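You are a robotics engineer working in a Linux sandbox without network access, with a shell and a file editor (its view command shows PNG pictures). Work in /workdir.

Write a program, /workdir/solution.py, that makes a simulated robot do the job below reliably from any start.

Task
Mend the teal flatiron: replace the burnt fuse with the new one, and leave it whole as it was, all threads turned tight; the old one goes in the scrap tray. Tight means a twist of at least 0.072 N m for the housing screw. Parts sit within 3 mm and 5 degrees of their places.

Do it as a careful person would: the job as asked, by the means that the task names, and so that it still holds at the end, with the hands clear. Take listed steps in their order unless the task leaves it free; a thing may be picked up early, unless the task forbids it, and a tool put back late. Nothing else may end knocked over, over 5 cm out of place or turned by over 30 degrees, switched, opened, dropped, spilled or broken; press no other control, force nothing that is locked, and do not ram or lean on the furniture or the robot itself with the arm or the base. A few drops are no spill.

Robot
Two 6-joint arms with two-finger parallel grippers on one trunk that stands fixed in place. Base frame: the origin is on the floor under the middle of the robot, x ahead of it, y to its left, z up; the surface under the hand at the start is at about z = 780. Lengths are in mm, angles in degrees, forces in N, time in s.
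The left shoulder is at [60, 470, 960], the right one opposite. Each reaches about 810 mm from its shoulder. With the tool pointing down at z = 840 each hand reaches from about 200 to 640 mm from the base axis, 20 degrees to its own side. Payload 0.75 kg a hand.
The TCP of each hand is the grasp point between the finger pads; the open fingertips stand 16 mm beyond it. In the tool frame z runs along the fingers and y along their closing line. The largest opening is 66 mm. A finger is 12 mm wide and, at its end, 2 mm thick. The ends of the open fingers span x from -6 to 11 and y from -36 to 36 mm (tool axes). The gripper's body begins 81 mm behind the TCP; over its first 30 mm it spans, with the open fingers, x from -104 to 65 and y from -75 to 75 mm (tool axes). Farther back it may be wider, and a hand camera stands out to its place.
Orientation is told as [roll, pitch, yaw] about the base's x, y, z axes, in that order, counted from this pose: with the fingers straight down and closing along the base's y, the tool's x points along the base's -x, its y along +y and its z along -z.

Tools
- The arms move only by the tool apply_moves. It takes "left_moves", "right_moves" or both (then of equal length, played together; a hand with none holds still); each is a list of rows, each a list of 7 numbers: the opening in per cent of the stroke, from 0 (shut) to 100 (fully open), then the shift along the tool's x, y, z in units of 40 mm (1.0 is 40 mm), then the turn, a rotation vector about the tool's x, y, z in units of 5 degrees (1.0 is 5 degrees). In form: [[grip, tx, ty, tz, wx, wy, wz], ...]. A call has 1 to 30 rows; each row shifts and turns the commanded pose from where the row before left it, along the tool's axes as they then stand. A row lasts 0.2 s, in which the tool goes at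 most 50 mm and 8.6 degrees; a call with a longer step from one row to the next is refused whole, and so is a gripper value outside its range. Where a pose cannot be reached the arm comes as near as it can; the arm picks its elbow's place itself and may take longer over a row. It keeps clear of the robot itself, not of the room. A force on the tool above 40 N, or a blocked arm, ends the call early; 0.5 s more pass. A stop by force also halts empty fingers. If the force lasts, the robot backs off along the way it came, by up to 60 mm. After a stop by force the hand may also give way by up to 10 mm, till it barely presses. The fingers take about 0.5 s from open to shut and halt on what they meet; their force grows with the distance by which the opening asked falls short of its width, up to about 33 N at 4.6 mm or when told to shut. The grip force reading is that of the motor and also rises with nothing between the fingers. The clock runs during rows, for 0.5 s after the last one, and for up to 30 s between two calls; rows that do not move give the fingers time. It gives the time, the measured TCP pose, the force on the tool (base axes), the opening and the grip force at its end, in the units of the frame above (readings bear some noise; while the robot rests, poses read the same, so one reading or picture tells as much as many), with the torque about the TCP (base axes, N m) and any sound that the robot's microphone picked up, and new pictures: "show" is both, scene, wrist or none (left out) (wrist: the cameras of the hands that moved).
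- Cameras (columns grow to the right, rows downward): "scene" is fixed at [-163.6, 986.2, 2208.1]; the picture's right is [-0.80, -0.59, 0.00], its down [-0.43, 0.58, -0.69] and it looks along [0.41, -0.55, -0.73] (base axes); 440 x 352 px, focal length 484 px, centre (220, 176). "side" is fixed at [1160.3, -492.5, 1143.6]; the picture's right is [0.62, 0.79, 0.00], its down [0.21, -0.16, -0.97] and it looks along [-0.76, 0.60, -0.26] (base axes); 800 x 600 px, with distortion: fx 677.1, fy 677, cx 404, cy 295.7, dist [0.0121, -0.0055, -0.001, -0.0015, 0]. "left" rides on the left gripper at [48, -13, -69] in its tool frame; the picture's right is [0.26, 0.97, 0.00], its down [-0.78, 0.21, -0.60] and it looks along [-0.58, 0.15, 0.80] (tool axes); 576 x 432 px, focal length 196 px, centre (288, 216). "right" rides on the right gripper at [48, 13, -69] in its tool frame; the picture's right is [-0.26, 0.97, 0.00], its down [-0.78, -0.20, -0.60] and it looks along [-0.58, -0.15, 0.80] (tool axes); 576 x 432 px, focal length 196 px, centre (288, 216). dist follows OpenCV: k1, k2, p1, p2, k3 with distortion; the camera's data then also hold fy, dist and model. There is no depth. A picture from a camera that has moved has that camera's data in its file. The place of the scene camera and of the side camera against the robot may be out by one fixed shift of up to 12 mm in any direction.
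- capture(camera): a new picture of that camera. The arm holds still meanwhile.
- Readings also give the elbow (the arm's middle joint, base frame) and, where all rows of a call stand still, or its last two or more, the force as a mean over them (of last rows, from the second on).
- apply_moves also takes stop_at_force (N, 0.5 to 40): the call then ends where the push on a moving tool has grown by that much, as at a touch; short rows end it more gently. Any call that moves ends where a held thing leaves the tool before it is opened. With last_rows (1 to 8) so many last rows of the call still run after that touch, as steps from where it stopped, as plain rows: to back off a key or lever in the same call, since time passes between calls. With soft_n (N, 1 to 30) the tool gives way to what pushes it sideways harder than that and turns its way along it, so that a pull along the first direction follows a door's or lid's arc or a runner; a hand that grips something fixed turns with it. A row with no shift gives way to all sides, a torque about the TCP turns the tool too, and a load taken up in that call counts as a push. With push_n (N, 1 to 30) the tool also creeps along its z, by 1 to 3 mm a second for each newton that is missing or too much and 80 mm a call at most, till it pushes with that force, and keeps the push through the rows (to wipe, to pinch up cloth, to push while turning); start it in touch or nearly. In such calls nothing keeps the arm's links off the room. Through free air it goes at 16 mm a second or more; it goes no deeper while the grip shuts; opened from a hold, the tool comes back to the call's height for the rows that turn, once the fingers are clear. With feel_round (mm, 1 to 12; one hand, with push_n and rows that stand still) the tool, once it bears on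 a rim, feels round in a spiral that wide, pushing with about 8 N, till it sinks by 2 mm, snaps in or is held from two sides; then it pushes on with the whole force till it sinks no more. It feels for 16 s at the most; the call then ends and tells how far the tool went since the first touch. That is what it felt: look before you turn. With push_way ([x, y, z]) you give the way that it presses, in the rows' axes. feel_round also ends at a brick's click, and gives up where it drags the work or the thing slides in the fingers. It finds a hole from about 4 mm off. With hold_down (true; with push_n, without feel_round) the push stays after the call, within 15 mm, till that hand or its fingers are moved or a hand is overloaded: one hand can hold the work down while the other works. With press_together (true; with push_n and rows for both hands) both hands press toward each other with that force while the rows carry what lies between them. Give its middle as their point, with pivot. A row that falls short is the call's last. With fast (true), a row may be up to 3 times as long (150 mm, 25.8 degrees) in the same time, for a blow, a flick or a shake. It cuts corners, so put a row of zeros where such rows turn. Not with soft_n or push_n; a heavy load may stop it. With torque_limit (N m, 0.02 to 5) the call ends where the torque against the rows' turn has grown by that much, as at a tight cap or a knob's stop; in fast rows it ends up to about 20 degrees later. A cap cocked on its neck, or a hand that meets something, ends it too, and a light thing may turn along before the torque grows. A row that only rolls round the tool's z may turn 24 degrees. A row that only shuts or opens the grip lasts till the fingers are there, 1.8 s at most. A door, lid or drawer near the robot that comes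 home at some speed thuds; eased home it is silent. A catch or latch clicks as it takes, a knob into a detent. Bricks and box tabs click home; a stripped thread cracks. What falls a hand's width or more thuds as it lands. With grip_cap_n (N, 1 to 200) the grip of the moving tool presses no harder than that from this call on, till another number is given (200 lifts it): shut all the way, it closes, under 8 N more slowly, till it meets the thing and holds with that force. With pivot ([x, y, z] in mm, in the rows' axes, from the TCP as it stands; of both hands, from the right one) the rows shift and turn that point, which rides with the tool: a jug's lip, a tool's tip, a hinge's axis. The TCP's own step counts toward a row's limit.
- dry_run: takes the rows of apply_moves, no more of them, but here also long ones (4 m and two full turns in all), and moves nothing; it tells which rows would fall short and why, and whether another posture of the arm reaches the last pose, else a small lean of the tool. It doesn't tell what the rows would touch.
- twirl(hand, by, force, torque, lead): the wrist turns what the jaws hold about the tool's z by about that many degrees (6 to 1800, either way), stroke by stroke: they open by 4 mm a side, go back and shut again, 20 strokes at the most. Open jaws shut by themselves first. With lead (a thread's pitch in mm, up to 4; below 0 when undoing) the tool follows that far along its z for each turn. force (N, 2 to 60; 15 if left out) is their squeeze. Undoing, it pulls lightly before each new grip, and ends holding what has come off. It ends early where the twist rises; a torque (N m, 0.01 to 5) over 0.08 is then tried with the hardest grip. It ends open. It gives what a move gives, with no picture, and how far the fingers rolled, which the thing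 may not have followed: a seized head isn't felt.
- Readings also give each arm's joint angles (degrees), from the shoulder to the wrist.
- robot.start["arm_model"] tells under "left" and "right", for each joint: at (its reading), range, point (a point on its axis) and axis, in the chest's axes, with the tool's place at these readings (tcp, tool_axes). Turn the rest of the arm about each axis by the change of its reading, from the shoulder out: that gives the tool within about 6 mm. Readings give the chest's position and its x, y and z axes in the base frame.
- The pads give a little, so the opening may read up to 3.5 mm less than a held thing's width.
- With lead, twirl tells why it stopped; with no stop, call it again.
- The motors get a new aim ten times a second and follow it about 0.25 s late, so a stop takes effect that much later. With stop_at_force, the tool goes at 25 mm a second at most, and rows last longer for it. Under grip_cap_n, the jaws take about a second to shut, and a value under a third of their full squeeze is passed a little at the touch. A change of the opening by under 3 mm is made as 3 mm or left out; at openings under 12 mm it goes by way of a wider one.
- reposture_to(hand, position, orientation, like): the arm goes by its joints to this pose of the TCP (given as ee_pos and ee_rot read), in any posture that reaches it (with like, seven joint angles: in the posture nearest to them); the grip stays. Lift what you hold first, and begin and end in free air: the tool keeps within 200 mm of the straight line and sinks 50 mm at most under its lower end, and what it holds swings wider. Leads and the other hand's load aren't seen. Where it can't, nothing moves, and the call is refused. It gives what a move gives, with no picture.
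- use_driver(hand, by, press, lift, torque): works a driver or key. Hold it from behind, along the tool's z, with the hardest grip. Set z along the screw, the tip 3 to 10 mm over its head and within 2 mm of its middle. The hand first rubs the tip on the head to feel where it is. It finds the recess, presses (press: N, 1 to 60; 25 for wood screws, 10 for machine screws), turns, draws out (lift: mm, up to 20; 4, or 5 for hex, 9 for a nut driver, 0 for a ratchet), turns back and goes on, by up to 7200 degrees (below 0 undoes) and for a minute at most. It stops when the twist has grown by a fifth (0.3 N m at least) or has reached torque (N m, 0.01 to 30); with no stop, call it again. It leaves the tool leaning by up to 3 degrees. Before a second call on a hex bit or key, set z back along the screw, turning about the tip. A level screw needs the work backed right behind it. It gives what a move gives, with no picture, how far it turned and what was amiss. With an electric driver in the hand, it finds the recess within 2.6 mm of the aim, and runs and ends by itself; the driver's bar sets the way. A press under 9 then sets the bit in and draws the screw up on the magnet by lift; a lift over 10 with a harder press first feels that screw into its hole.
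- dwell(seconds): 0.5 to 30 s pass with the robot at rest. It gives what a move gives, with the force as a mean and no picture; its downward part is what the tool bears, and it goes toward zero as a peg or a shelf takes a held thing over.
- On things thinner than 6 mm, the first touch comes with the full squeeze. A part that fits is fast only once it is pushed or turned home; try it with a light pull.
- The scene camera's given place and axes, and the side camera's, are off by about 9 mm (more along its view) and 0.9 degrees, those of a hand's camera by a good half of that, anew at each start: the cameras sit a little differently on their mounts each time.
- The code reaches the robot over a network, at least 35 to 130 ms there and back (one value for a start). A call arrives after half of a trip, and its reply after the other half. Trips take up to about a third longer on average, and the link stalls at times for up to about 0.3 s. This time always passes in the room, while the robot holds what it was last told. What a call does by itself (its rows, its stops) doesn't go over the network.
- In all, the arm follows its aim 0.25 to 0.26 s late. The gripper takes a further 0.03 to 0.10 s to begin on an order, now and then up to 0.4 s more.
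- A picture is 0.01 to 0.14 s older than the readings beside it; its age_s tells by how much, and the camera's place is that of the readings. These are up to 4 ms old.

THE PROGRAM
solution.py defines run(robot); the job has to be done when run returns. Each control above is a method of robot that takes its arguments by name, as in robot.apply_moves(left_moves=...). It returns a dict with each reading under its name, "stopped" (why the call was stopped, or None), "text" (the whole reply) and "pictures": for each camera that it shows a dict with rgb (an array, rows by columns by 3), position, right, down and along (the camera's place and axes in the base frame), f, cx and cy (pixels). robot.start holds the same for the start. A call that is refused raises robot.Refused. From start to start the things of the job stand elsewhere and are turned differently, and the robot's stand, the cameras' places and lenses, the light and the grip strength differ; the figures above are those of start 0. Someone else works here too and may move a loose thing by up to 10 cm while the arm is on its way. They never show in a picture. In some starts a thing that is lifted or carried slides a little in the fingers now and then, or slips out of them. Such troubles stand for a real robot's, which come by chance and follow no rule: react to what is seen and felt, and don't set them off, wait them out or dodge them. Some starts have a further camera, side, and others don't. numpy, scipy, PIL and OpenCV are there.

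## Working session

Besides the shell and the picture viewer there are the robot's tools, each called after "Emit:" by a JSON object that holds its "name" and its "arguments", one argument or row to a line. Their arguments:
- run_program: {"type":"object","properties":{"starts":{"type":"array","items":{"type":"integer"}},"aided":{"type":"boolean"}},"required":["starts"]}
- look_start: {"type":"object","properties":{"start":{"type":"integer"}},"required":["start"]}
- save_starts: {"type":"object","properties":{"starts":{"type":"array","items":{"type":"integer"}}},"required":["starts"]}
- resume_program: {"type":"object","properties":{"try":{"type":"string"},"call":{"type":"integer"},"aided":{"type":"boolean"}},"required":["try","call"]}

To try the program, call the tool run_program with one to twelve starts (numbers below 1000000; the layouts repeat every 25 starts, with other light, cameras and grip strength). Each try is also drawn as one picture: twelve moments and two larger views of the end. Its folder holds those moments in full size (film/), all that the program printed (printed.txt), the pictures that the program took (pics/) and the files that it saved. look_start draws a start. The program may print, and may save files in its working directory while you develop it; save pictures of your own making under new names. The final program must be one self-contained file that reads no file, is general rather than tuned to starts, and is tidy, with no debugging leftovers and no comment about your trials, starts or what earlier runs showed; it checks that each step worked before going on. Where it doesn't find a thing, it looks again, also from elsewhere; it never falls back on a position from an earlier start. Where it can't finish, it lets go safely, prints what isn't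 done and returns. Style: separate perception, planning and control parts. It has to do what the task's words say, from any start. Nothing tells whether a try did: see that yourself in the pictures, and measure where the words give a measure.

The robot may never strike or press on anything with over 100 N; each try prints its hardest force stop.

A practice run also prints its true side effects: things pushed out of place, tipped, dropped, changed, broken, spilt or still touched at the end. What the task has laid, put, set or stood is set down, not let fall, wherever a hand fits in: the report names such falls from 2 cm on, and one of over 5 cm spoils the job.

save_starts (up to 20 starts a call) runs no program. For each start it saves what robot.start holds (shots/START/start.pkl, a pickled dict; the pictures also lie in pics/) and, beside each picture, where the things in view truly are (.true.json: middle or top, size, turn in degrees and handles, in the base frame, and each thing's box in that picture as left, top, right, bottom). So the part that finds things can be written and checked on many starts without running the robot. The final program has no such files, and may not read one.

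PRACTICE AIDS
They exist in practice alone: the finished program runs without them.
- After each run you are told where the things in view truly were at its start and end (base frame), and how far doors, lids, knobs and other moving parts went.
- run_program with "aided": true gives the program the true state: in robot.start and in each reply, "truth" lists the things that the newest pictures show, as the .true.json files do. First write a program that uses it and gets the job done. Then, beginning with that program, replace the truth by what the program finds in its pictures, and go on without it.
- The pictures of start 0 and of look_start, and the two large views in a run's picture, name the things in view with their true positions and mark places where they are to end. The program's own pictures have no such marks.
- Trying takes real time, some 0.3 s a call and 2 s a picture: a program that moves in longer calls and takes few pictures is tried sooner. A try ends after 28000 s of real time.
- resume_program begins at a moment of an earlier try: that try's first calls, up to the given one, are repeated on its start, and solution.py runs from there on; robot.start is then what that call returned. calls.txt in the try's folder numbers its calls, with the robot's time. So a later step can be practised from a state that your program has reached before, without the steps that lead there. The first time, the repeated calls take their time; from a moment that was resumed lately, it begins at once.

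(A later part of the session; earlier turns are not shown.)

```bash
cd /workdir; sed -n 520,700p src/f_job.py; cat src/e_arm.py
```

```text
    def at_screw(self, stance, roll=0.0, ahead=0.7):
        return stance_pose(stance, self.iron.pose, roll, self.rise(stance.end), ahead)

    def stand_over(self, end):
        """Brings a hand over a screw, and stands the screw up if it leans in its hole."""
        stance = self.planner.stance(end)
        if stance is None:
            raise Stuck("the %s screw is out of reach" % end)
        arm = stance.arm
        self.iron.shapes = [shape for shape in self.iron.shapes if shape is not HEADS[end]]
        self.locate(self.iron, arm, self.at_screw(stance), self.WIDE_OPENING)
        self.check(arm, arm.line(raised(self.at_screw(stance), 26), 12))
        for _ in range(5):
            self.check(arm, arm.line(raised(self.at_screw(stance), 16), 6))
            leaning = self.sight_screw(stance)
            if leaning is None:
                arm.opening = self.STROKE_OPENING + 2
                return stance
            self.stand_up(stance, leaning)
        self.back_off(arm, 25)
        raise Mishap("the %s screw does not stand in its hole" % end)

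    def sight_screw(self, stance):
        """Corrects the iron's pose from a view of a screw. Returns how far its head leans aside, or None."""
        view = self.look(stance.arm)
        known = self.bench.confirm(self.iron, [view], Bench.CLOSE)
        place = apply(self.iron.pose, (SCREWS[stance.end], 0, DECK + 1.6 + self.rise(stance.end)))
        found = find_head(view, place)
        if found is not None and np.linalg.norm(found - place) < 3:
            self.iron.pose = shifted(self.iron.pose, found - place)
        elif not known:
            self.back_off(stance.arm, 25)
            raise Mishap("the %s screw is not where it was" % stance.end)
        elif found is not None and self.out[stance.end] > self.THREAD - 1:
            return found - place
        return None

    def stand_up(self, stance, leaning):
        """Takes the head of a loose screw that leans in its hole between the fingers and draws it upright."""
        arm, home = stance.arm, raised(self.at_screw(stance, ahead=2.5), 2)
        ahead = unit(home[:3, 0] * (1, 1, 0))
        start = shifted(home, ahead * min(leaning @ ahead, max(leaning @ ahead - 3, 0)))
        self.check(arm, arm.line(raised(start, 12), 6))
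        arm.sink(start, step=4)
        arm.settle(start, 0.6, 0.8)
        arm.grip(self.LIGHT_GRIP + 1, 3)
        if abs(leaning @ ahead) > 1.5:
            upright = raised(shifted(start, -ahead * (leaning @ ahead)), 1)
            self.check(arm, arm.line(upright, 1.5))
            arm.settle(upright, 0.6, 1.2, tries=4)
        arm.grip(self.WIDE_OPENING, 3)

    def astray(self, arm, tool):
        """Whether the fingers stand too far from a screw's middle for a good grip."""
        error = offset(arm.pose, tool)
        return np.linalg.norm(error[:2]) > 1.7 or np.linalg.norm(error[3:]) > 2.5

    def ready(self, stance, tool, bearing):
        """Brings the open fingers round the screw's head and lets them touch the deck."""
        arm = stance.arm
        for _ in range(4):
            height = arm.pose[2, 3] - tool[2, 3]
            if height > 4 or self.astray(arm, tool):
                over = raised(tool, max(height, 4))
                arm.resync()
                self.check(arm, arm.line(over))
                arm.settle(over, 0.7, 2.5, tries=4)
            height, bears = arm.sink(tool, beyond=6, step=2.5, bearing=bearing, free=0.0)
            if height > 3.3:
                break
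            if bears and not self.astray(arm, tool):
                return
        self.back_off(arm, 25)
        raise Mishap("the fingers do not get round the %s screw" % stance.end)

    def roll_to(self, stance, roll):
        stance.arm.roll(roll - turn_of(inverse(self.at_screw(stance)) @ stance.arm.pose)[2], rest=0)

    def turn_screw(self, stance, goal, hard=False):
        """Strokes until a screw should be so many turns out.

        A free thread is run with a light grip, just off the deck. Hard strokes are short and bear on the deck.
        """
        arm, end, misses = stance.arm, stance.end, 0
        sense = np.sign(self.out[end] - goal)
        swing, ahead, shut = (12 * sense, 2.0, 0.0) if hard else (stance.swing * sense, 0.7, self.LIGHT_GRIP)
        self.roll_to(stance, swing)
        while sense * (self.out[end] - goal) > 0:
            tool = self.at_screw(stance, swing, ahead)
            if hard or misses or self.astray(arm, tool) or arm.pose[2, 3] - tool[2, 3] > 1.3:
                self.ready(stance, tool, 5 if hard else 3)
            if not hard:
                arm.resync()
            for _ in range(1 if hard else 5):
                stopped = arm.strokes(3, 2 * swing, self.STROKE_OPENING, shut)
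                misses = misses + 1 if stopped or not 6.5 < arm.gap < 10 else 0
                self.out[end] -= (not misses) * 6 * swing / 360 * 0.92 * np.cos(np.radians(stance.lean)) ** 2
                if misses or sense * (self.out[end] - goal) <= 0 or self.astray(arm, self.at_screw(stance, swing)):
                    break
            arm.grip(self.STROKE_OPENING, 1)
            if self.sight_screw(stance) is not None or misses > 3:
                self.back_off(arm, 25)
                raise Mishap("the fingers do not get the %s screw" % end)

    def resists(self, stance, sense):
        """Whether a screw holds out against two of three firm turns one way."""
        arm, stops = stance.arm, 0
        self.roll_to(stance, -11 * sense)
        self.ready(stance, self.at_screw(stance, -11 * sense, 2.0), 3)
        for tried in range(1, 4):
            arm.resync()
            arm.grip(0, 3)
            stops += 6.5 < arm.gap < 10 and "torque" in (arm.roll(22 * sense, torque_limit=0.02) or "")
            arm.grip(self.STROKE_OPENING, 1)
            if 2 in (stops, tried - stops):
                break
            self.roll_to(stance, -11 * sense)
        return stops == 2

    def stands_out(self, stance, height):
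        """Feels whether a screw's head reaches to a height over the deck."""
        arm, over = stance.arm, raised(self.at_screw(stance, ahead=2.0), height)
        arm.resync()
        self.check(arm, arm.line(over))
        arm.settle(over, 0.8, 0.6)
        arm.grip(self.LIGHT_GRIP, 3)
        there = arm.gap > 6.5
        arm.grip(self.STROKE_OPENING)
        return there

    def undo(self, end):
        free = self.THREAD + 1.2
        if self.out[end] >= free:
            return
        stance = self.stand_over(end)
        for _ in range(4 if self.out[end] < 1 else 0):
            self.turn_screw(stance, self.out[end] + 0.25, hard=True)
            if not self.resists(stance, -1):
                break
            self.out[end] = 0.0
        self.turn_screw(stance, free)
        out = self.stands_out(stance, 5.5)
        self.back_off(stance.arm, 25)
        if not out:
            self.out[end] = 0.0
            raise Mishap("the %s screw has not come out" % end)

    def do_up(self, end):
        self.out[end] = np.clip(self.out[end], 0, self.THREAD)
        stance = self.stand_over(end)
        for goal in -0.3 - 0.7 * np.arange(6):
            self.turn_screw(stance, goal)
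            if self.resists(stance, 1):
                break
        self.turn_screw(stance, self.out[end] - 0.45, hard=True)
        tight = self.resists(stance, 1)
        out = self.stands_out(stance, 4.5)
        self.back_off(stance.arm, 25)
        if out or not tight:
            self.out[end] = self.THREAD * out
            raise Mishap("the %s screw has not gone tight" % end)
        self.iron.shapes.append(HEADS[end])


def spiral(count):
    """Small shifts to try, the nearest first."""
    yield np.zeros(3)
    for k in range(count - 1):
        angle = 2.4 * k
        yield 0.75 * np.sqrt(k) * np.array([np.cos(angle), np.sin(angle), 0])


def run(robot):
    Job(robot).run()


class Mishap(Exception):
    """A step did not work out. It may at another try, after a new look."""


class Caught(Mishap):
    """A part does not come out of the iron."""


class Stuck(Exception):
    """The job cannot go on."""


class Arm:
    """One arm, moved in true poses, with the joints' friction made up for."""

    LEADS = np.array([[0.12, -0.2, 0.1, 0.1, 0.25, 0.15], [-0.14, -0.4, -0.7, -0.15, -0.4, -0.2]])
    JUMP = np.array([0.04, 0.1, 0.15, 0.12, 0.12, 0.15])
    MOST_PULL = np.array([1.2, 3.0, 2.5, 1.5, 2.2, 2.2])
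    SHOULDER_LOAD = -2.1
    STRAIGHTEST = 4.0
    STROKE = 66.0

    def __init__(self, robot, side):
        self.robot, self.side = robot, side
        start = robot.start
        self.chain = Chain(start["arm_model"][side], np.array(start["chest position"]).round())
        self.sounds = ""
        self.take(start)
        self.picture = start["pictures"][side]
        axes = np.array([self.picture["right"], self.picture["down"], self.picture["along"]]).T
        camera = frame(self.picture["position"], Rotation.from_matrix(axes).as_matrix())
        self.calibration = Calibration(self.chain, inverse(self.read_pose) @ camera)
        self.doubt = 25.0
        self.gains = np.ones(3)
        self.command = self.q.copy()
        self.opening = min(self.gap, self.STROKE)

    def take(self, reply):
        """Keeps the readings of a reply."""
        self.reply = reply
        self.read_pose = pose_of_reading(reply[self.side + "_ee_pos"], reply[self.side + "_ee_rot"])
        q = self.chain.joints_of(reply[self.side + "_joint angles"])
        pose, jacobian = self.chain.forward(q, True)
        weights = np.array([0.4, 0.4, 0.4, 1, 1, 1])
        system = np.vstack([jacobian * weights[:, None], np.eye(6)])
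        self.q = q + np.linalg.lstsq(system, np.r_[offset(pose, self.read_pose) * weights, np.zeros(6)], rcond=None)[0]
        self.force = np.array(reply.get(self.side + "_mean force", reply[self.side + "_force"]))
        self.gap = reply[self.side + "_finger_gap"]
        self.sounds += "".join(line for line in reply["text"].splitlines() if "heard" in line)

    @property
    def pose(self):
        return self.calibration.tool(self.q)

    @property
    def popped(self):
        """Whether the last catch that was heard let go."""
        return "pop" in self.sounds.rpartition("snap")[2]

    def view(self):
        self.picture = self.robot.capture(camera=self.side)["pictures"][self.side]
        view = View(self.picture, self.calibration, self.q.copy(), self.gap)
        view.develop(self.gains)
        return view

    def lead(self, q, direction):
        """How far each command has to run ahead of its joint to move it in the given direction."""
        lead = np.where(direction > 0, self.LEADS[0], self.LEADS[1])
        if direction[1] < 0:
            lead[1] += self.SHOULDER_LOAD * np.hypot(*(self.chain.forward(q)[:2, 3] - self.chain.shoulder[:2])) / 500
        return lead

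    @property
    def idle(self):
        """The command at which friction holds every joint still."""
        return self.q + (self.lead(self.q, -np.ones(6)) + self.LEADS[0]) / 2

    def resync(self):
        """Makes the robot's commanded pose the one kept here, with no joint pulling."""
        command = self.idle
        pose = self.chain.forward(command)
        angles = Rotation.from_matrix(pose[:3, :3] @ TOOL_DOWN).as_euler("xyz", degrees=True)
        with contextlib.suppress(self.robot.Refused):
            self.take(self.robot.reposture_to(hand=self.side, position=pose[:3, 3].tolist(),
                                              orientation=angles.tolist(), like=self.reply[self.side + "_joint angles"]))
            self.command = command

    def send(self, rows, **options):
        """Sends rows of opening (mm), shift (mm) and turn (degrees). Returns why the robot stopped early, or None."""
        rows = (np.array(rows, float) / np.r_[self.STROKE / 100, 40, 40, 40, 5, 5, 5]).round(7).tolist()
        for first in range(0, len(rows), 30):
            self.take(self.robot.apply_moves(**{self.side + "_moves": rows[first:first + 30]}, **options))
            if self.reply["stopped"]:
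                self.command = self.q.copy()
                return self.reply["stopped"]
        return None

    def play(self, commands, rest=1, **options):
        """Sends joint commands, one a row, and some rows at rest."""
        poses = [self.chain.forward(self.command)]
        for command in commands:
            self.command = np.clip(command, self.chain.low + 1, self.chain.high - 1)
            self.command[2] = max(command[2], self.chain.crank + self.STRAIGHTEST)
            last, pose = poses[-1], self.chain.forward(self.command)
            gap = offset(last, pose)
            pieces = int(max(np.linalg.norm(gap[:3]) / 48, np.linalg.norm(gap[3:]) / 8.4)) + 1
            poses += [blend(last, pose, (i + 1) / pieces) for i in range(pieces)]
        steps = [inverse(a) @ b for a, b in zip(poses, poses[1:])] + [np.eye(4)] * rest
        return self.send([np.r_[self.opening, step[:3, 3], turn_of(step)] for step in steps], **options)

    def follow(self, path):
        """Moves through joint angles, one set a row."""
        commands, lead, turned_at = [], self.command - self.q, self.q.copy()
        for q in path:
            moving = np.abs(q - turned_at) > 0.06
            lead = np.where(moving, self.lead(q, q - turned_at), lead)
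            turned_at = np.where(moving, q, turned_at)
            commands.append(q + lead)
        return self.play(commands)

    def line(self, target, step=20.0):
        """Moves straight to a pose, by so many mm a row."""
        start = self.pose
        gap = offset(start, target)
        count = int(max(np.linalg.norm(gap[:3]) / step, np.linalg.norm(gap[3:]) / 7.0)) + 1
        return self.follow([self.calibration.joints(blend(start, target, (i + 1) / count)) for i in range(count)])

    def motions(self, focus):
        """How a point that rides with the tool moves, and how the tool turns, for one degree of each joint."""
        pose, jacobian = self.chain.forward(self.q, True)
        jacobian[:3] += np.radians(np.cross(jacobian[3:].T, pose[:3, :3] @ focus)).T
        return jacobian

    def error(self, target, focus):
        return offset(self.pose @ frame(focus), target @ frame(focus))

    def nudge(self, target, tolerance=(0.5, 0.5, 1.0, 0.9, 0.9, 0.6), focus=(0, 0, 0)):
        """One correction toward a pose, by those joints that help more than their stick-slip harms."""
        scale = 1 / np.array(tolerance)
        error, jacobian = self.error(target, focus) * scale, self.motions(focus) * scale[:, None]
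        best = None
        for used in itertools.product((True, False), repeat=6):
            used = np.array(used)
            change = np.zeros(6)
            change[used] = np.linalg.lstsq(jacobian[:, used], error, rcond=None)[0]
            cost = np.sum((jacobian @ change - error) ** 2) + np.sum((jacobian[:, used] * self.JUMP[used]) ** 2) * 0.5
            if used.any() and (best is None or cost < best[0]):
                best = cost, change, used
        _, change, used = best
        wanted = self.q + change + self.lead(self.q, change) - np.sign(change) * self.JUMP
        further = self.command + change * 0.8
        command = np.where(change > 0, np.maximum(wanted, further), np.minimum(wanted, further))
        command = np.where(used, command, self.command)
        return self.play([np.clip(command, self.idle - self.MOST_PULL, self.idle + self.MOST_PULL)])

    def settle(self, target, across=0.5, along=1.5, twist=0.6, focus=(0, 0, 0), tries=6):
        """Corrects the pose until the readings show it near enough: sideways, in height and in heading."""
        tolerance = across, across, along, 0.9, 0.9, twist
        for _ in range(tries):
            if (np.abs(self.error(target, focus)) < tolerance).all() or self.force[2] > 12:
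                break
            self.nudge(target, tolerance, focus)

    def thread(self, target, focus, twist):
        """Takes a point that rides with the tool down through its place at a pose, by the shoulder alone."""
        motion = self.motions(focus)[:3, 1]
        self.settle(shifted(target, 3 * motion / motion[2]), 0.3, 1.0, twist, focus, 12)
        change = np.zeros(6)
        change[1] = (self.error(target, focus)[2] - 2) / motion[2]
        return self.play([np.where(change != 0, self.q + change + self.lead(self.q, change), self.idle)])

    def roll(self, angle, **options):
        return self.play([self.command + (0, 0, 0, 0, 0, angle)], **options)

    def sink(self, target, beyond=0.0, step=3.0, bearing=5.0, free=None, focus=(0, 0, 0)):
        """Goes down to a pose, or beyond it, in short steps and well centred, until the hand bears on something.

        Returns the height over the pose at which it ends, and whether it bears.
        """
        forces, height = [], np.inf
        for _ in range(60):
            before, height = height, self.pose[2, 3] - target[2, 3]
            if free is not None and height < 3 and self.force[2] > free + bearing:
                return height, True
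            if height + beyond < (0.7 if before - height > 0.15 else 1.6):
                break
            stopped = self.nudge(raised(target, max(height - step, -beyond)), focus=focus)
            forces.append(self.force[2])
            if stopped or forces[-1] > (min(np.median(forces[:3]), 2.0) if free is None else free + 2) + bearing:
                return self.pose[2, 3] - target[2, 3], True
        return self.pose[2, 3] - target[2, 3], False

    def grip(self, opening, rest=2):
        self.opening = opening
        return self.play([], rest)

    def press(self, force):
        """Pushes straight down for a moment. The command is not known after that, until a resync."""
        self.send([np.r_[self.opening, np.zeros(6)]] * 8, push_n=force, push_way=(-self.pose[2, :3]).tolist())
        self.command = self.q.copy()

    def strokes(self, count, angle, opening, shut):
        """Opens, rolls back, shuts and rolls on by an angle, so many times; ends shut."""
        def rows(grip, roll):
            pieces = max(2, int(np.ceil(abs(roll) / 23)))
            return [[grip, 0, 0, 0, 0, 0, share] for share in [0] + [roll / pieces] * pieces + [0]]
        self.opening = shut
        return self.send((rows(opening, -angle) + rows(shut, angle)) * count)
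```

```bash
cd /workdir; cat src/d_plan.py
```

```text
PAD_X, TIP_Z = 3.4, 16.7
TIP_CORNERS = box((-1.5, 8.4), (0,), (TIP_Z,))
FARTHEST = 596.0

# Where the pads go on a part: the point between them, how far past the TCP that lies, the headings that the
# tool's x may take, the width read when it is held, the opening to come with and how low the fingertips may go.
Hold = namedtuple("Hold", "touch depth headings width opening floor", defaults=[0.0])
# A narrow on a part's way in: how high over its seat the part meets it, and with which point.
Gate = namedtuple("Gate", "height point")
Grip = namedtuple("Grip", "arm pose hold lean rotation helper", defaults=[None])
Move = namedtuple("Move", "grip pose")
Stance = namedtuple("Stance", "arm end lean toward swing")


class Part(Thing):
    """A part of the iron, and how it is handled.

    way_out: the shifts by which it leaves its seat. snap: the push that takes it home. turns: the turns at
    which it fits. anchors: spots at which the other hand may hold the iron down while the part is pulled out.
    """

    def __init__(self, name, shapes, holds, way_out, gates, snap=0, turns=(0,), anchors=()):
        super().__init__(shapes, np.eye(4), name)
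        self.holds, self.way_out = holds, np.array(way_out, float)
        self.gates, self.snap, self.turns, self.anchors = gates, snap, turns, anchors

    def seats(self, iron_pose):
        return [moved(iron_pose, self.middle, np.array([0, 0, 0, 0, 0, angle])) for angle in self.turns]


def iron_parts():
    fuse_holds = [Hold((FUSE_X, 0, 20.5), 13, (0, 180), 35.0, 48, 17.2),
                  Hold((FUSE_X, 0, 20.5), 13, (90, -90), 11.5, 27, 17.2)]
    fuse_gates = [Gate(3, (FUSE_X, 0, FLOOR))]
    handle = [(x, 0, HANDLE_TOP) for x in (-65, -45, -25, -5)]
    heel_x, between_screws = np.mean(HEEL_FACES), np.mean(list(SCREWS.values()))
    parts = [
        Part("heel rest", [HEEL], [Hold((heel_x, 0, 96), 2, (90, -90), 13.5, 27)],
             [(0, 0, 25), (-12, 0, 40), (-20, 0, 66)], [Gate(20, (heel_x, 0, 19))], snap=21, anchors=handle),
        Part("housing", [HOUSING], [Hold((-17, 0, 123), 0, (0, 180), 29.5, 46)], [(0, 0, 54)],
             [Gate(41, (NEEDLE_X, 0, 16)), Gate(7.7, (between_screws, 0, 50))]),
        Part("tank", [TANK], [Hold((-18, side * 32, 51.5), 10.5, (0, 180), 32.5, 45) for side in (1, -1)],
             [(0, 0, 40)], [Gate(15, (-18, 0, SKIRT_TOP))]),
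        Part("skirt", [SKIRT], [Hold((-18, 0, 38.5), 10.5, (0, 180), 27.3, 42)], [(0, 0, 62)],
             [Gate(32, (between_screws, 0, 26))]),
        Part("burnt fuse", [BURNT_FUSE], fuse_holds, [(0, 0, 30)], fuse_gates, turns=(0, 180)),
        Part("new fuse", [NEW_FUSE], fuse_holds, [(0, 0, 30)], fuse_gates, snap=17, turns=(0, 180)),
        Part("needle", [NEEDLE], [Hold((NEEDLE_X, 0, 74), 10, (0, 30, -30), 21.5, 36)], [(0, 0, 25)], [], snap=16,
             anchors=handle)]
    return {part.name: part for part in parts}


def aimed(point, distance, lean, toward, roll=0.0):
    """The tool pointing at a point from a distance; it leans toward a heading, which its x takes too."""
    rotation = turn([0, 0, toward + 180]) @ TOOL_DOWN @ turn([0, -lean, 0]) @ turn([0, 0, roll])
    return frame(point, rotation) @ frame((0, 0, -distance))


def touching(tool, point):
    """The tool, turned as it is, with the lowest corner of its shut fingertips on a point."""
    tips = apply(tool, TIP_CORNERS)
    return shifted(tool, point - tips[tips[:, 2].argmin()])


def hand_of(tool, gap):
    return fingers_of(tool, gap) + [Thing([PALM], tool)]


def clearance(movers, obstacles, enough=40.0):
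    """The least distance between two sets of things, below zero where they overlap."""
    least = enough
    for mover, obstacle in itertools.product(movers, obstacles):
        for one, other in ((mover, obstacle), (obstacle, mover)):
            points = apply(inverse(other.pose) @ one.pose, np.vstack([shape.skin for shape in one.shapes]))
            for shape in other.shapes:
                close = points[((points > shape.low - enough) & (points < shape.high + enough)).all(1)]
                for solid in shape.solids if len(close) else ():
                    least = min(least, (close @ solid.planes[:, :3].T + solid.planes[:, 3]).max(1).min())
    return least


def reachable(arm, pose, farthest=FARTHEST):
    if not 230 < arm.calibration.stretch(pose) <= farthest:
        return False
    q = arm.calibration.joints(pose)
    return bool((q > arm.chain.low + 7).all() and (q < arm.chain.high - 7).all() and q[4] > 12)


def within_reach(arm, pose):
    """A pose drawn toward the shoulder as far as the arm needs."""
    inward = unit((arm.chain.shoulder - pose[:3, 3]) * (1, 1, 0))
    for _ in range(100):
        if arm.calibration.stretch(pose) <= FARTHEST:
            break
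        pose = shifted(pose, 4 * inward)
    return pose


def bearing(arm, point):
    """The heading from a point to the arm's shoulder."""
    way = arm.chain.shoulder - point
    return np.degrees(np.arctan2(way[1], way[0]))


def rest_pose(arm):
    return aimed(arm.chain.shoulder * (1, 1.05, 1) + (250, 0, 120), 0, 0, 180)


def stance_pose(stance, iron_pose, roll=0.0, rise=0.0, ahead=0.7):
    """The tool with its fingertips on the deck, round a screw's head that stands out by some rise.

    The head lies only a little ahead of the axis of the roll, or the strokes would drag the iron. The tool
    leans so that the corner of the fingertips at that axis is the low one.
    """
    tool = aimed((0, 0, 0), 0, stance.lean, stance.toward, 180)
    lowest = apply(tool, TIP_CORNERS)[:, 2].min()
    head = apply(tool, (ahead, 0, (lowest + 1.9 + rise - ahead * tool[2, 0]) / tool[2, 2]))
    shift = SCREWS[stance.end] - head[0], -head[1], DECK - lowest
    return iron_pose @ shifted(tool, shift) @ frame(rotation=turn([0, 0, roll]))


class Planner:
    """Chooses arms, grips, places and ways from what is known of the bench."""

    LEANS = (0, 8, 14, 20, 26, 32, -10, -20, 38, 45)
    STANCES = (16, 18, 20, 23, 26, 29, 32, 35, 38, 41, 44)
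    LIFT = np.array([[0.0, 0.0, 50.0]])

    def __init__(self, bench, arms):
        self.bench, self.arms = bench, arms

    def obstacles(self, *left_out):
        return self.bench.others(*left_out) + [Thing([BACKDROP], self.bench.board.pose)]

    def overhead(self, *left_out):
        """What a travelling hand keeps clear of."""
        return self.obstacles(*left_out) + [Thing([ODDS_AND_ENDS], self.bench.board.pose)]

    def nearest_first(self, point):
        return sorted(self.arms, key=lambda arm: np.linalg.norm(point - arm.chain.shoulder))

    # Ways and viewpoints

    def route(self, arm, goal, held=None, grip_pose=None):
        """Joint angles along a clear way to a pose, or None."""
        obstacles, start = self.overhead(held), arm.pose
        obstacles += [Thing([OTHER_HAND], other.pose) for other in self.arms if other is not arm]

        def room(q):
            tool = arm.calibration.tool(q)
            load = [held.at(tool @ inverse(grip_pose))] if held else []
            free = clearance(hand_of(tool, max(arm.gap, arm.opening)) + load, obstacles, 22 + arm.doubt)
            return free - arm.doubt, tool[:3, 3]

        def straight(a, b):
            count = int(np.linalg.norm(offset(a, b)) / 22) + 1
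            return [arm.calibration.joints(blend(a, b, (k + 1) / count)) for k in range(count)]

        def swung(a, b):
            first, last = arm.calibration.joints(a), arm.calibration.joints(b)
            count = int(max(np.abs(last - first).max() / 7, np.abs(last - first)[:3].max() / 3)) + 1
            return list(np.linspace(first, last, count + 1)[1:])

        ends = [room(arm.q), room(arm.calibration.joints(goal))]
        levels = [0, *(max(start[2, 3], goal[2, 3]) + np.array([0, 25, 50, 80, 120, 170]))]
        demands = (0.15, 20, 1.5), (0, 20, 1.5), (0, 5, 1.5), (0, 3, 4)
        for (widening, most, slack), back, inward, level in itertools.product(demands, (0, 40), (0, 60, 130), levels):
            clear = start @ frame((0, 0, -back))
            over = [within_reach(arm, raised(pose, max(level - pose[2, 3], 0))) for pose in (clear, goal)]
            middle = arm.calibration.tool(np.mean([arm.calibration.joints(pose) for pose in over], axis=0))
            middle = shifted(middle, inward * unit((arm.chain.shoulder - middle[:3, 3]) * (1, 1, 0)))
            path = straight(start, clear) if back else []
            path += straight(clear, over[0]) + swung(over[0], middle) + swung(middle, over[1]) + straight(over[1], goal)
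            if all(free >= min([most] + [end - slack + widening * np.linalg.norm(place - at) for end, at in ends])
                   for free, place in map(room, path)):
                return path
        return None

    def overview(self, arm, point, distances=(240, 180, 300), turned=0):
        """A pose from which the arm's camera sees the surroundings of a point, or None."""
        for lean, distance in itertools.product((0, 15, 30, 45), distances):
            pose = aimed(point, distance, lean, bearing(arm, point) + turned)
            if reachable(arm, pose, 585) and clearance(hand_of(pose, 66), self.overhead()) > 30:
                return pose
        return None

    def shown(self, arm, thing, pose, opening):
        """The outline of a thing as the arm's camera would see it from a pose."""
        view = View(arm.picture, arm.calibration, arm.calibration.joints(pose), opening)
        return Outline(view, thing, self.bench.others(thing) + [self.bench.board] + view.fingers)

    def close_ups(self, thing, at_work):
        """Arms and poses for a close look at a thing, those that show most of it first."""
        options = []
        for arm, turned in itertools.product(self.arms, (0, 70, -70)):
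            pose = self.overview(arm, thing.place, (70 + thing.size / 2, 170, 240), turned)
            if pose is not None:
                worth = self.shown(arm, thing, pose, arm.STROKE).worth.sum()
                options.append((worth * (1.5 if arm in at_work else 1), arm, pose))
        return [option[1:] for option in sorted(options, key=lambda option: -option[0])]

    def lookouts(self, wanted, radius, at_work):
        """Overviews, each the one that shows most of the board's cells that are still wanted, with its aim."""
        board, options = self.bench.board, []
        places = apply(board.pose, self.bench.map.cells[::4, ::4].reshape(-1, 3))
        for x, y, turned, arm in itertools.product(range(-330, 331, 110), (-150, -50, 50), (0, 70, -70), self.arms):
            point = apply(board.pose, (x, y, 0))
            pose = self.overview(arm, point, turned=turned)
            if pose is not None:
                view = View(arm.picture, arm.calibration, arm.calibration.joints(pose), arm.STROKE)
                rays = unit(places - view.eye)
                shown = view.inside(view.project(places), 25) & (np.abs(places - point) < radius - 15).all(1)
                shown &= cast(view.eye, rays, self.bench.others() + view.fingers)[3] < 0
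                options.append((arm, pose, point, shown * rays[:, 2] ** 2))
        weights = wanted(places)
        while options:
            gains = [shown @ weights * (1.5 if arm in at_work else 1) for arm, _, _, shown in options]
            arm, pose, point, shown = options.pop(int(np.argmax(gains)))
            weights = weights * (1 - 0.95 * np.sqrt(shown))
            yield arm, pose, point

    def vantage(self, arm, thing, tool, opening):
        """Of some poses over a working pose, the one whose picture will tell a thing's place best."""
        best = None
        for rise in (45, 80, 120, 170):
            pose = within_reach(arm, raised(tool, rise))
            if reachable(arm, pose) and clearance(hand_of(pose, opening), self.obstacles()) > 4:
                outline = self.shown(arm, thing, pose, opening)
                doubt = outline.doubt(thing, Bench.LYING)
                cost = doubt[0] + doubt[1] + np.radians(doubt[5]) * thing.size / 3 + 0.002 * rise
                cost += len(outline.points) < thing.fewest_edges
                if best is None or cost < best[0]:
                    best = cost, pose

    def calibration_poses(self, arm, count):
        """Views of the iron that between them tell the most of the arm's errors, in a short round."""
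        calibration, options = arm.calibration, []
        steps = np.diag(calibration.SPREAD) * 0.01
        for x, distance, lean, aside, roll in itertools.product((-70, 50), (150, 240), (0, 20, 38), (-50, 0, 50),
                                                                (-85, 0, 85)):
            point = apply(self.bench.iron.pose, (x, 0, 55))
            pose = aimed(point, distance, lean, bearing(arm, point) + aside, roll)
            if reachable(arm, pose, 585) and clearance(hand_of(pose, 66), self.overhead(), 45) >= 45:
                q = calibration.joints(pose)
                change = [offset(calibration.camera(q), calibration.camera(q, calibration.values + s)) for s in steps]
                options.append((pose, q, np.transpose(change) / 0.01 / np.array([[1.0]] * 3 + [[0.3]] * 3)))
        covariance, chosen = np.eye(len(steps)), []
        while options and len(chosen) < count:
            gains = [np.linalg.slogdet(np.eye(6) + change @ covariance @ change.T)[1] for _, _, change in options]
            chosen.append(options.pop(int(np.argmax(gains))))
            covariance = np.linalg.inv(np.linalg.inv(covariance) + chosen[-1][2].T @ chosen[-1][2])
        poses, q = [], arm.q
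        while chosen:
            pose, q, _ = chosen.pop(int(np.argmin([np.abs(option[1] - q).max() for option in chosen])))
            poses.append(pose)
        return poses

    # Grips

    def can_hold(self, grip, part, pose, way, obstacles):
        """Whether the arm can hold a part by a grip where it lies, and along the shifts of a way."""
        tool = pose @ grip.pose
        if not all(reachable(grip.arm, shifted(tool, shift)) for shift in list(way[::-1]) + [np.zeros(3)]):
            return False
        *fingers, palm = hand_of(tool, grip.hold.opening)
        return (clearance(fingers, obstacles, 5) > -1 and clearance([palm], obstacles + [part.at(pose)], 10) > 5
                and self.over_board(tool))

    def over_board(self, tool):
        """Whether the hand's body stays above whatever may lie on the board."""
        return apply(tool, PALM.corners)[:, 2].min() > self.bench.board.pose[2, 3] + 30

    def way_out(self, part):
        return part.way_out @ self.bench.iron.pose[:3, :3].T

    def grips(self, part, pose, way, obstacles):
        """The grips that serve for a part at a pose, the most upright first."""
        arms = self.nearest_first(apply(pose, part.middle))
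        for hold, lean, arm in itertools.product(part.holds, self.LEANS, arms):
            for toward in hold.headings:
                tool = aimed(hold.touch, hold.depth, lean, toward) @ frame((-PAD_X, 0, 0))
                tool = raised(tool, max(hold.floor - apply(tool, TIP_CORNERS)[:, 2].min(), 0))
                grip = Grip(arm, tool, hold, lean, tool[:3, :3])
                if self.can_hold(grip, part, pose, way, obstacles):
                    yield grip

    def without(self, part):
        """The obstacles to handling a part: all but itself and what sits on it in the iron."""
        iron, shapes = self.bench.iron, self.bench.iron.shapes
        below = shapes[:shapes.index(part.shapes[0])] if part.shapes[0] in shapes else shapes
        return [Thing(below, iron.pose)] + self.obstacles(iron, part)

    def first_grips(self, part):
        """The grips by which a part can be taken from where it is now."""
        seated = part not in self.bench.loose
        pose, way = (self.bench.iron.pose, self.way_out(part)) if seated else (part.pose, self.LIFT)
        return sorted(self.grips(part, pose, way, self.without(part)), key=self.awkwardness)

    def awkwardness(self, grip):
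        return self.LEANS.index(grip.lean) + 2.5 * (grip.hold.width < 12)

    def steadying_poses(self, part, arm):
        """Poses in which an arm can hold the iron down next to a part, the best first."""
        options, obstacles = [], self.without(part)
        for spot, lean, aside, roll in itertools.product(part.anchors, (25, 38, 50, 62), (0, 35, -35), (0, 90, -90, 180)):
            point = apply(self.bench.iron.pose, spot)
            tool = touching(aimed(point, 0, lean, bearing(arm, point) + aside, roll), point)
            if (reachable(arm, tool, 588) and reachable(arm, raised(tool, 45)) and self.over_board(tool)
                    and clearance(hand_of(raised(tool, 8), 0), obstacles, 10) > 7
                    and clearance([Thing([PALM], tool)], obstacles, 20) > 15):
                options.append((lean + 0.2 * abs(aside) + 0.05 * abs(roll) + 0.5 * abs(spot[0] - part.middle[0]), tool))
        return [tool for _, tool in sorted(options, key=lambda option: option[0])]

    def steadied_first(self, part, grips):
        """Those grips first that leave room for the other hand to hold the iron down, each with its pose for that."""
        poses, rest = {}, []
        for grip in grips:
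            helper = next(arm for arm in self.arms if arm is not grip.arm)
            if helper not in poses:
                poses[helper] = [] if part in self.bench.loose else self.steadying_poses(part, helper)
            busy = [Thing([PALM], shifted(self.bench.iron.pose @ grip.pose, shift))
                    for shift in [(0, 0, 0), (0, 0, 80), self.way_out(part)[-1]]]
            busy += fingers_of(self.bench.iron.pose @ grip.pose, grip.hold.opening)
            tool = next((tool for tool in poses[helper]
                         if all(clearance([Thing([OTHER_HAND], tool)], [thing], 12) > 10 for thing in busy)), None)
            if tool is None:
                rest.append(grip)
            else:
                yield grip._replace(helper=(helper, inverse(self.bench.iron.pose) @ tool))
        yield from rest

    def stance(self, end):
        """How to stand over a screw: as upright as reach and the handle allow, with the widest swing."""
        iron = self.bench.iron
        outward = 0 if end == "nose" else 180
        obstacles = self.obstacles(iron) + [Thing([HANDLE, NEEDLE], iron.pose)]
        options = itertools.product(self.STANCES, (22.5, 18, 14),
                                    (0, 12, -12, 22, -22, 32, -32, 40, -40, 50, -50))
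        for lean, swing, aside in sorted(options, key=lambda o: o[0] - 0.9 * o[1] + 0.05 * abs(o[2])):
            for arm in self.nearest_first(apply(iron.pose, (SCREWS[end], 0, 0))):
                stance = Stance(arm, end, lean, outward + aside, min(swing, 30 - 0.4 * lean))
                poses = [stance_pose(stance, iron.pose, side * stance.swing) for side in (1, -1, 0)]
                if all(reachable(arm, raised(pose, 15), 590) and clearance(hand_of(pose, 14), obstacles, 10) > 4.3
                       for pose in poses):
                    return stance
        return None

    # Places

    def spots(self, part, taken, margin=11):
        """Poses at which a part can stand on the bare board, the snuggest first."""
        chart = self.bench.map
        free = chart.bare.copy()
        for thing in taken:
            free &= ~chart.covered(thing, 3)
        centre = np.array(free.shape) // 2
        origin = apply(self.bench.board.pose, chart.cells[tuple(centre)])
        found, overhang = [], max(0.2 * (part.size - 225), -15)
        for yaw in heading(self.bench.board.pose) + np.arange(0, 360, 30):
            thing = part.at(self.bench.laid(part, origin, yaw))

            def count(cells, width, beyond):
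                stamp = chart.covered(thing, width).astype(np.float32)
                padded = np.pad(cells.astype(np.float32), np.c_[centre, free.shape - centre - 1], constant_values=beyond)
                return cv2.matchTemplate(padded, stamp, cv2.TM_CCORR)

            fits = (count(~free, margin, 0) < 0.5) & (count(free & False, -overhang, 1) < 0.5)
            room = count(free, 50, 0)
            found += [(room[i, j], yaw, apply(self.bench.board.pose, chart.cells[i, j]))
                      for i, j in 2 * np.argwhere(fits[::2, ::2])]
        return [self.bench.laid(part, place, yaw) for _, yaw, place in sorted(found, key=lambda spot: spot[0])]

    def parking(self, parts, later=()):
        """A grip and a spot for the first of some parts, such that the others find room too; or None."""
        jobs = [(part, list(itertools.islice(self.steadied_first(part, self.first_grips(part)), 8))) for part in parts]
        hands = [thing for part in list(parts) + list(later) for grip in self.first_grips(part)[:1]
                 for thing in hand_of((part if part in self.bench.loose else self.bench.iron).pose @ grip.pose, 50)]
        order = sorted(range(len(jobs)), key=lambda k: -jobs[k][0].size)

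        def arrange(moves, parked, used, margin, budget):
            if len(moves) == len(jobs):
                return moves
            part, grips = jobs[order[len(moves)]]
            spots = self.spots(part, self.bench.others(part) + parked, margin)
            obstacles = self.obstacles(part) + parked
            for grip in grips:
                tried = []
                for pose in spots:
                    if (len(tried) < 4 and all(np.linalg.norm(offset(pose, other)) > 45 for other in tried)
                            and self.can_hold(grip, part, pose, self.LIFT, obstacles)
                            and clearance(used, [part.at(pose)], 20) > 12):
                        if next(budget, None) is None:
                            return None
                        tried.append(pose)
                        plan = arrange(moves + [Move(grip, pose)], parked + [part.at(pose)],
                                       used + hand_of(pose @ grip.pose, 50), margin, budget)
                        if plan:
                            return plan
            return None

        for margin, tries in ((16, 40), (11, 80), (7, 120)):
            plan = arrange([], [], hands, margin, iter(range(tries)))
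            if plan:
                return plan[order.index(0)]
        return self.parking(parts[:-1], later) if len(parts) > 1 else None

    def carry(self, part, goals, way):
        """The move that takes a part to one of some goals, or else to where another grip can take it on."""
        obstacles, grips = self.without(part), self.first_grips(part)
        for grip, goal in itertools.product(grips, goals):
            if self.can_hold(grip, part, goal, way, obstacles):
                return Move(grip, goal), True
        onward = sorted((grip for goal in goals[::max(len(goals) // 4, 1)]
                         for grip in self.grips(part, goal, way, obstacles)),
                        key=self.awkwardness)
        obstacles = self.obstacles(part)
        for margin, most in ((22, 2), (22, 6), (12, 6), (10, 40)):
            for pose in self.spots(part, self.bench.others(part), margin)[::-1]:
                if any(self.can_hold(grip, part, pose, self.LIFT, obstacles) for grip in onward[:most]):
                    for grip in grips[:most]:
                        if self.can_hold(grip, part, pose, self.LIFT, obstacles):
                            return Move(grip, pose), False
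        return None, False
```

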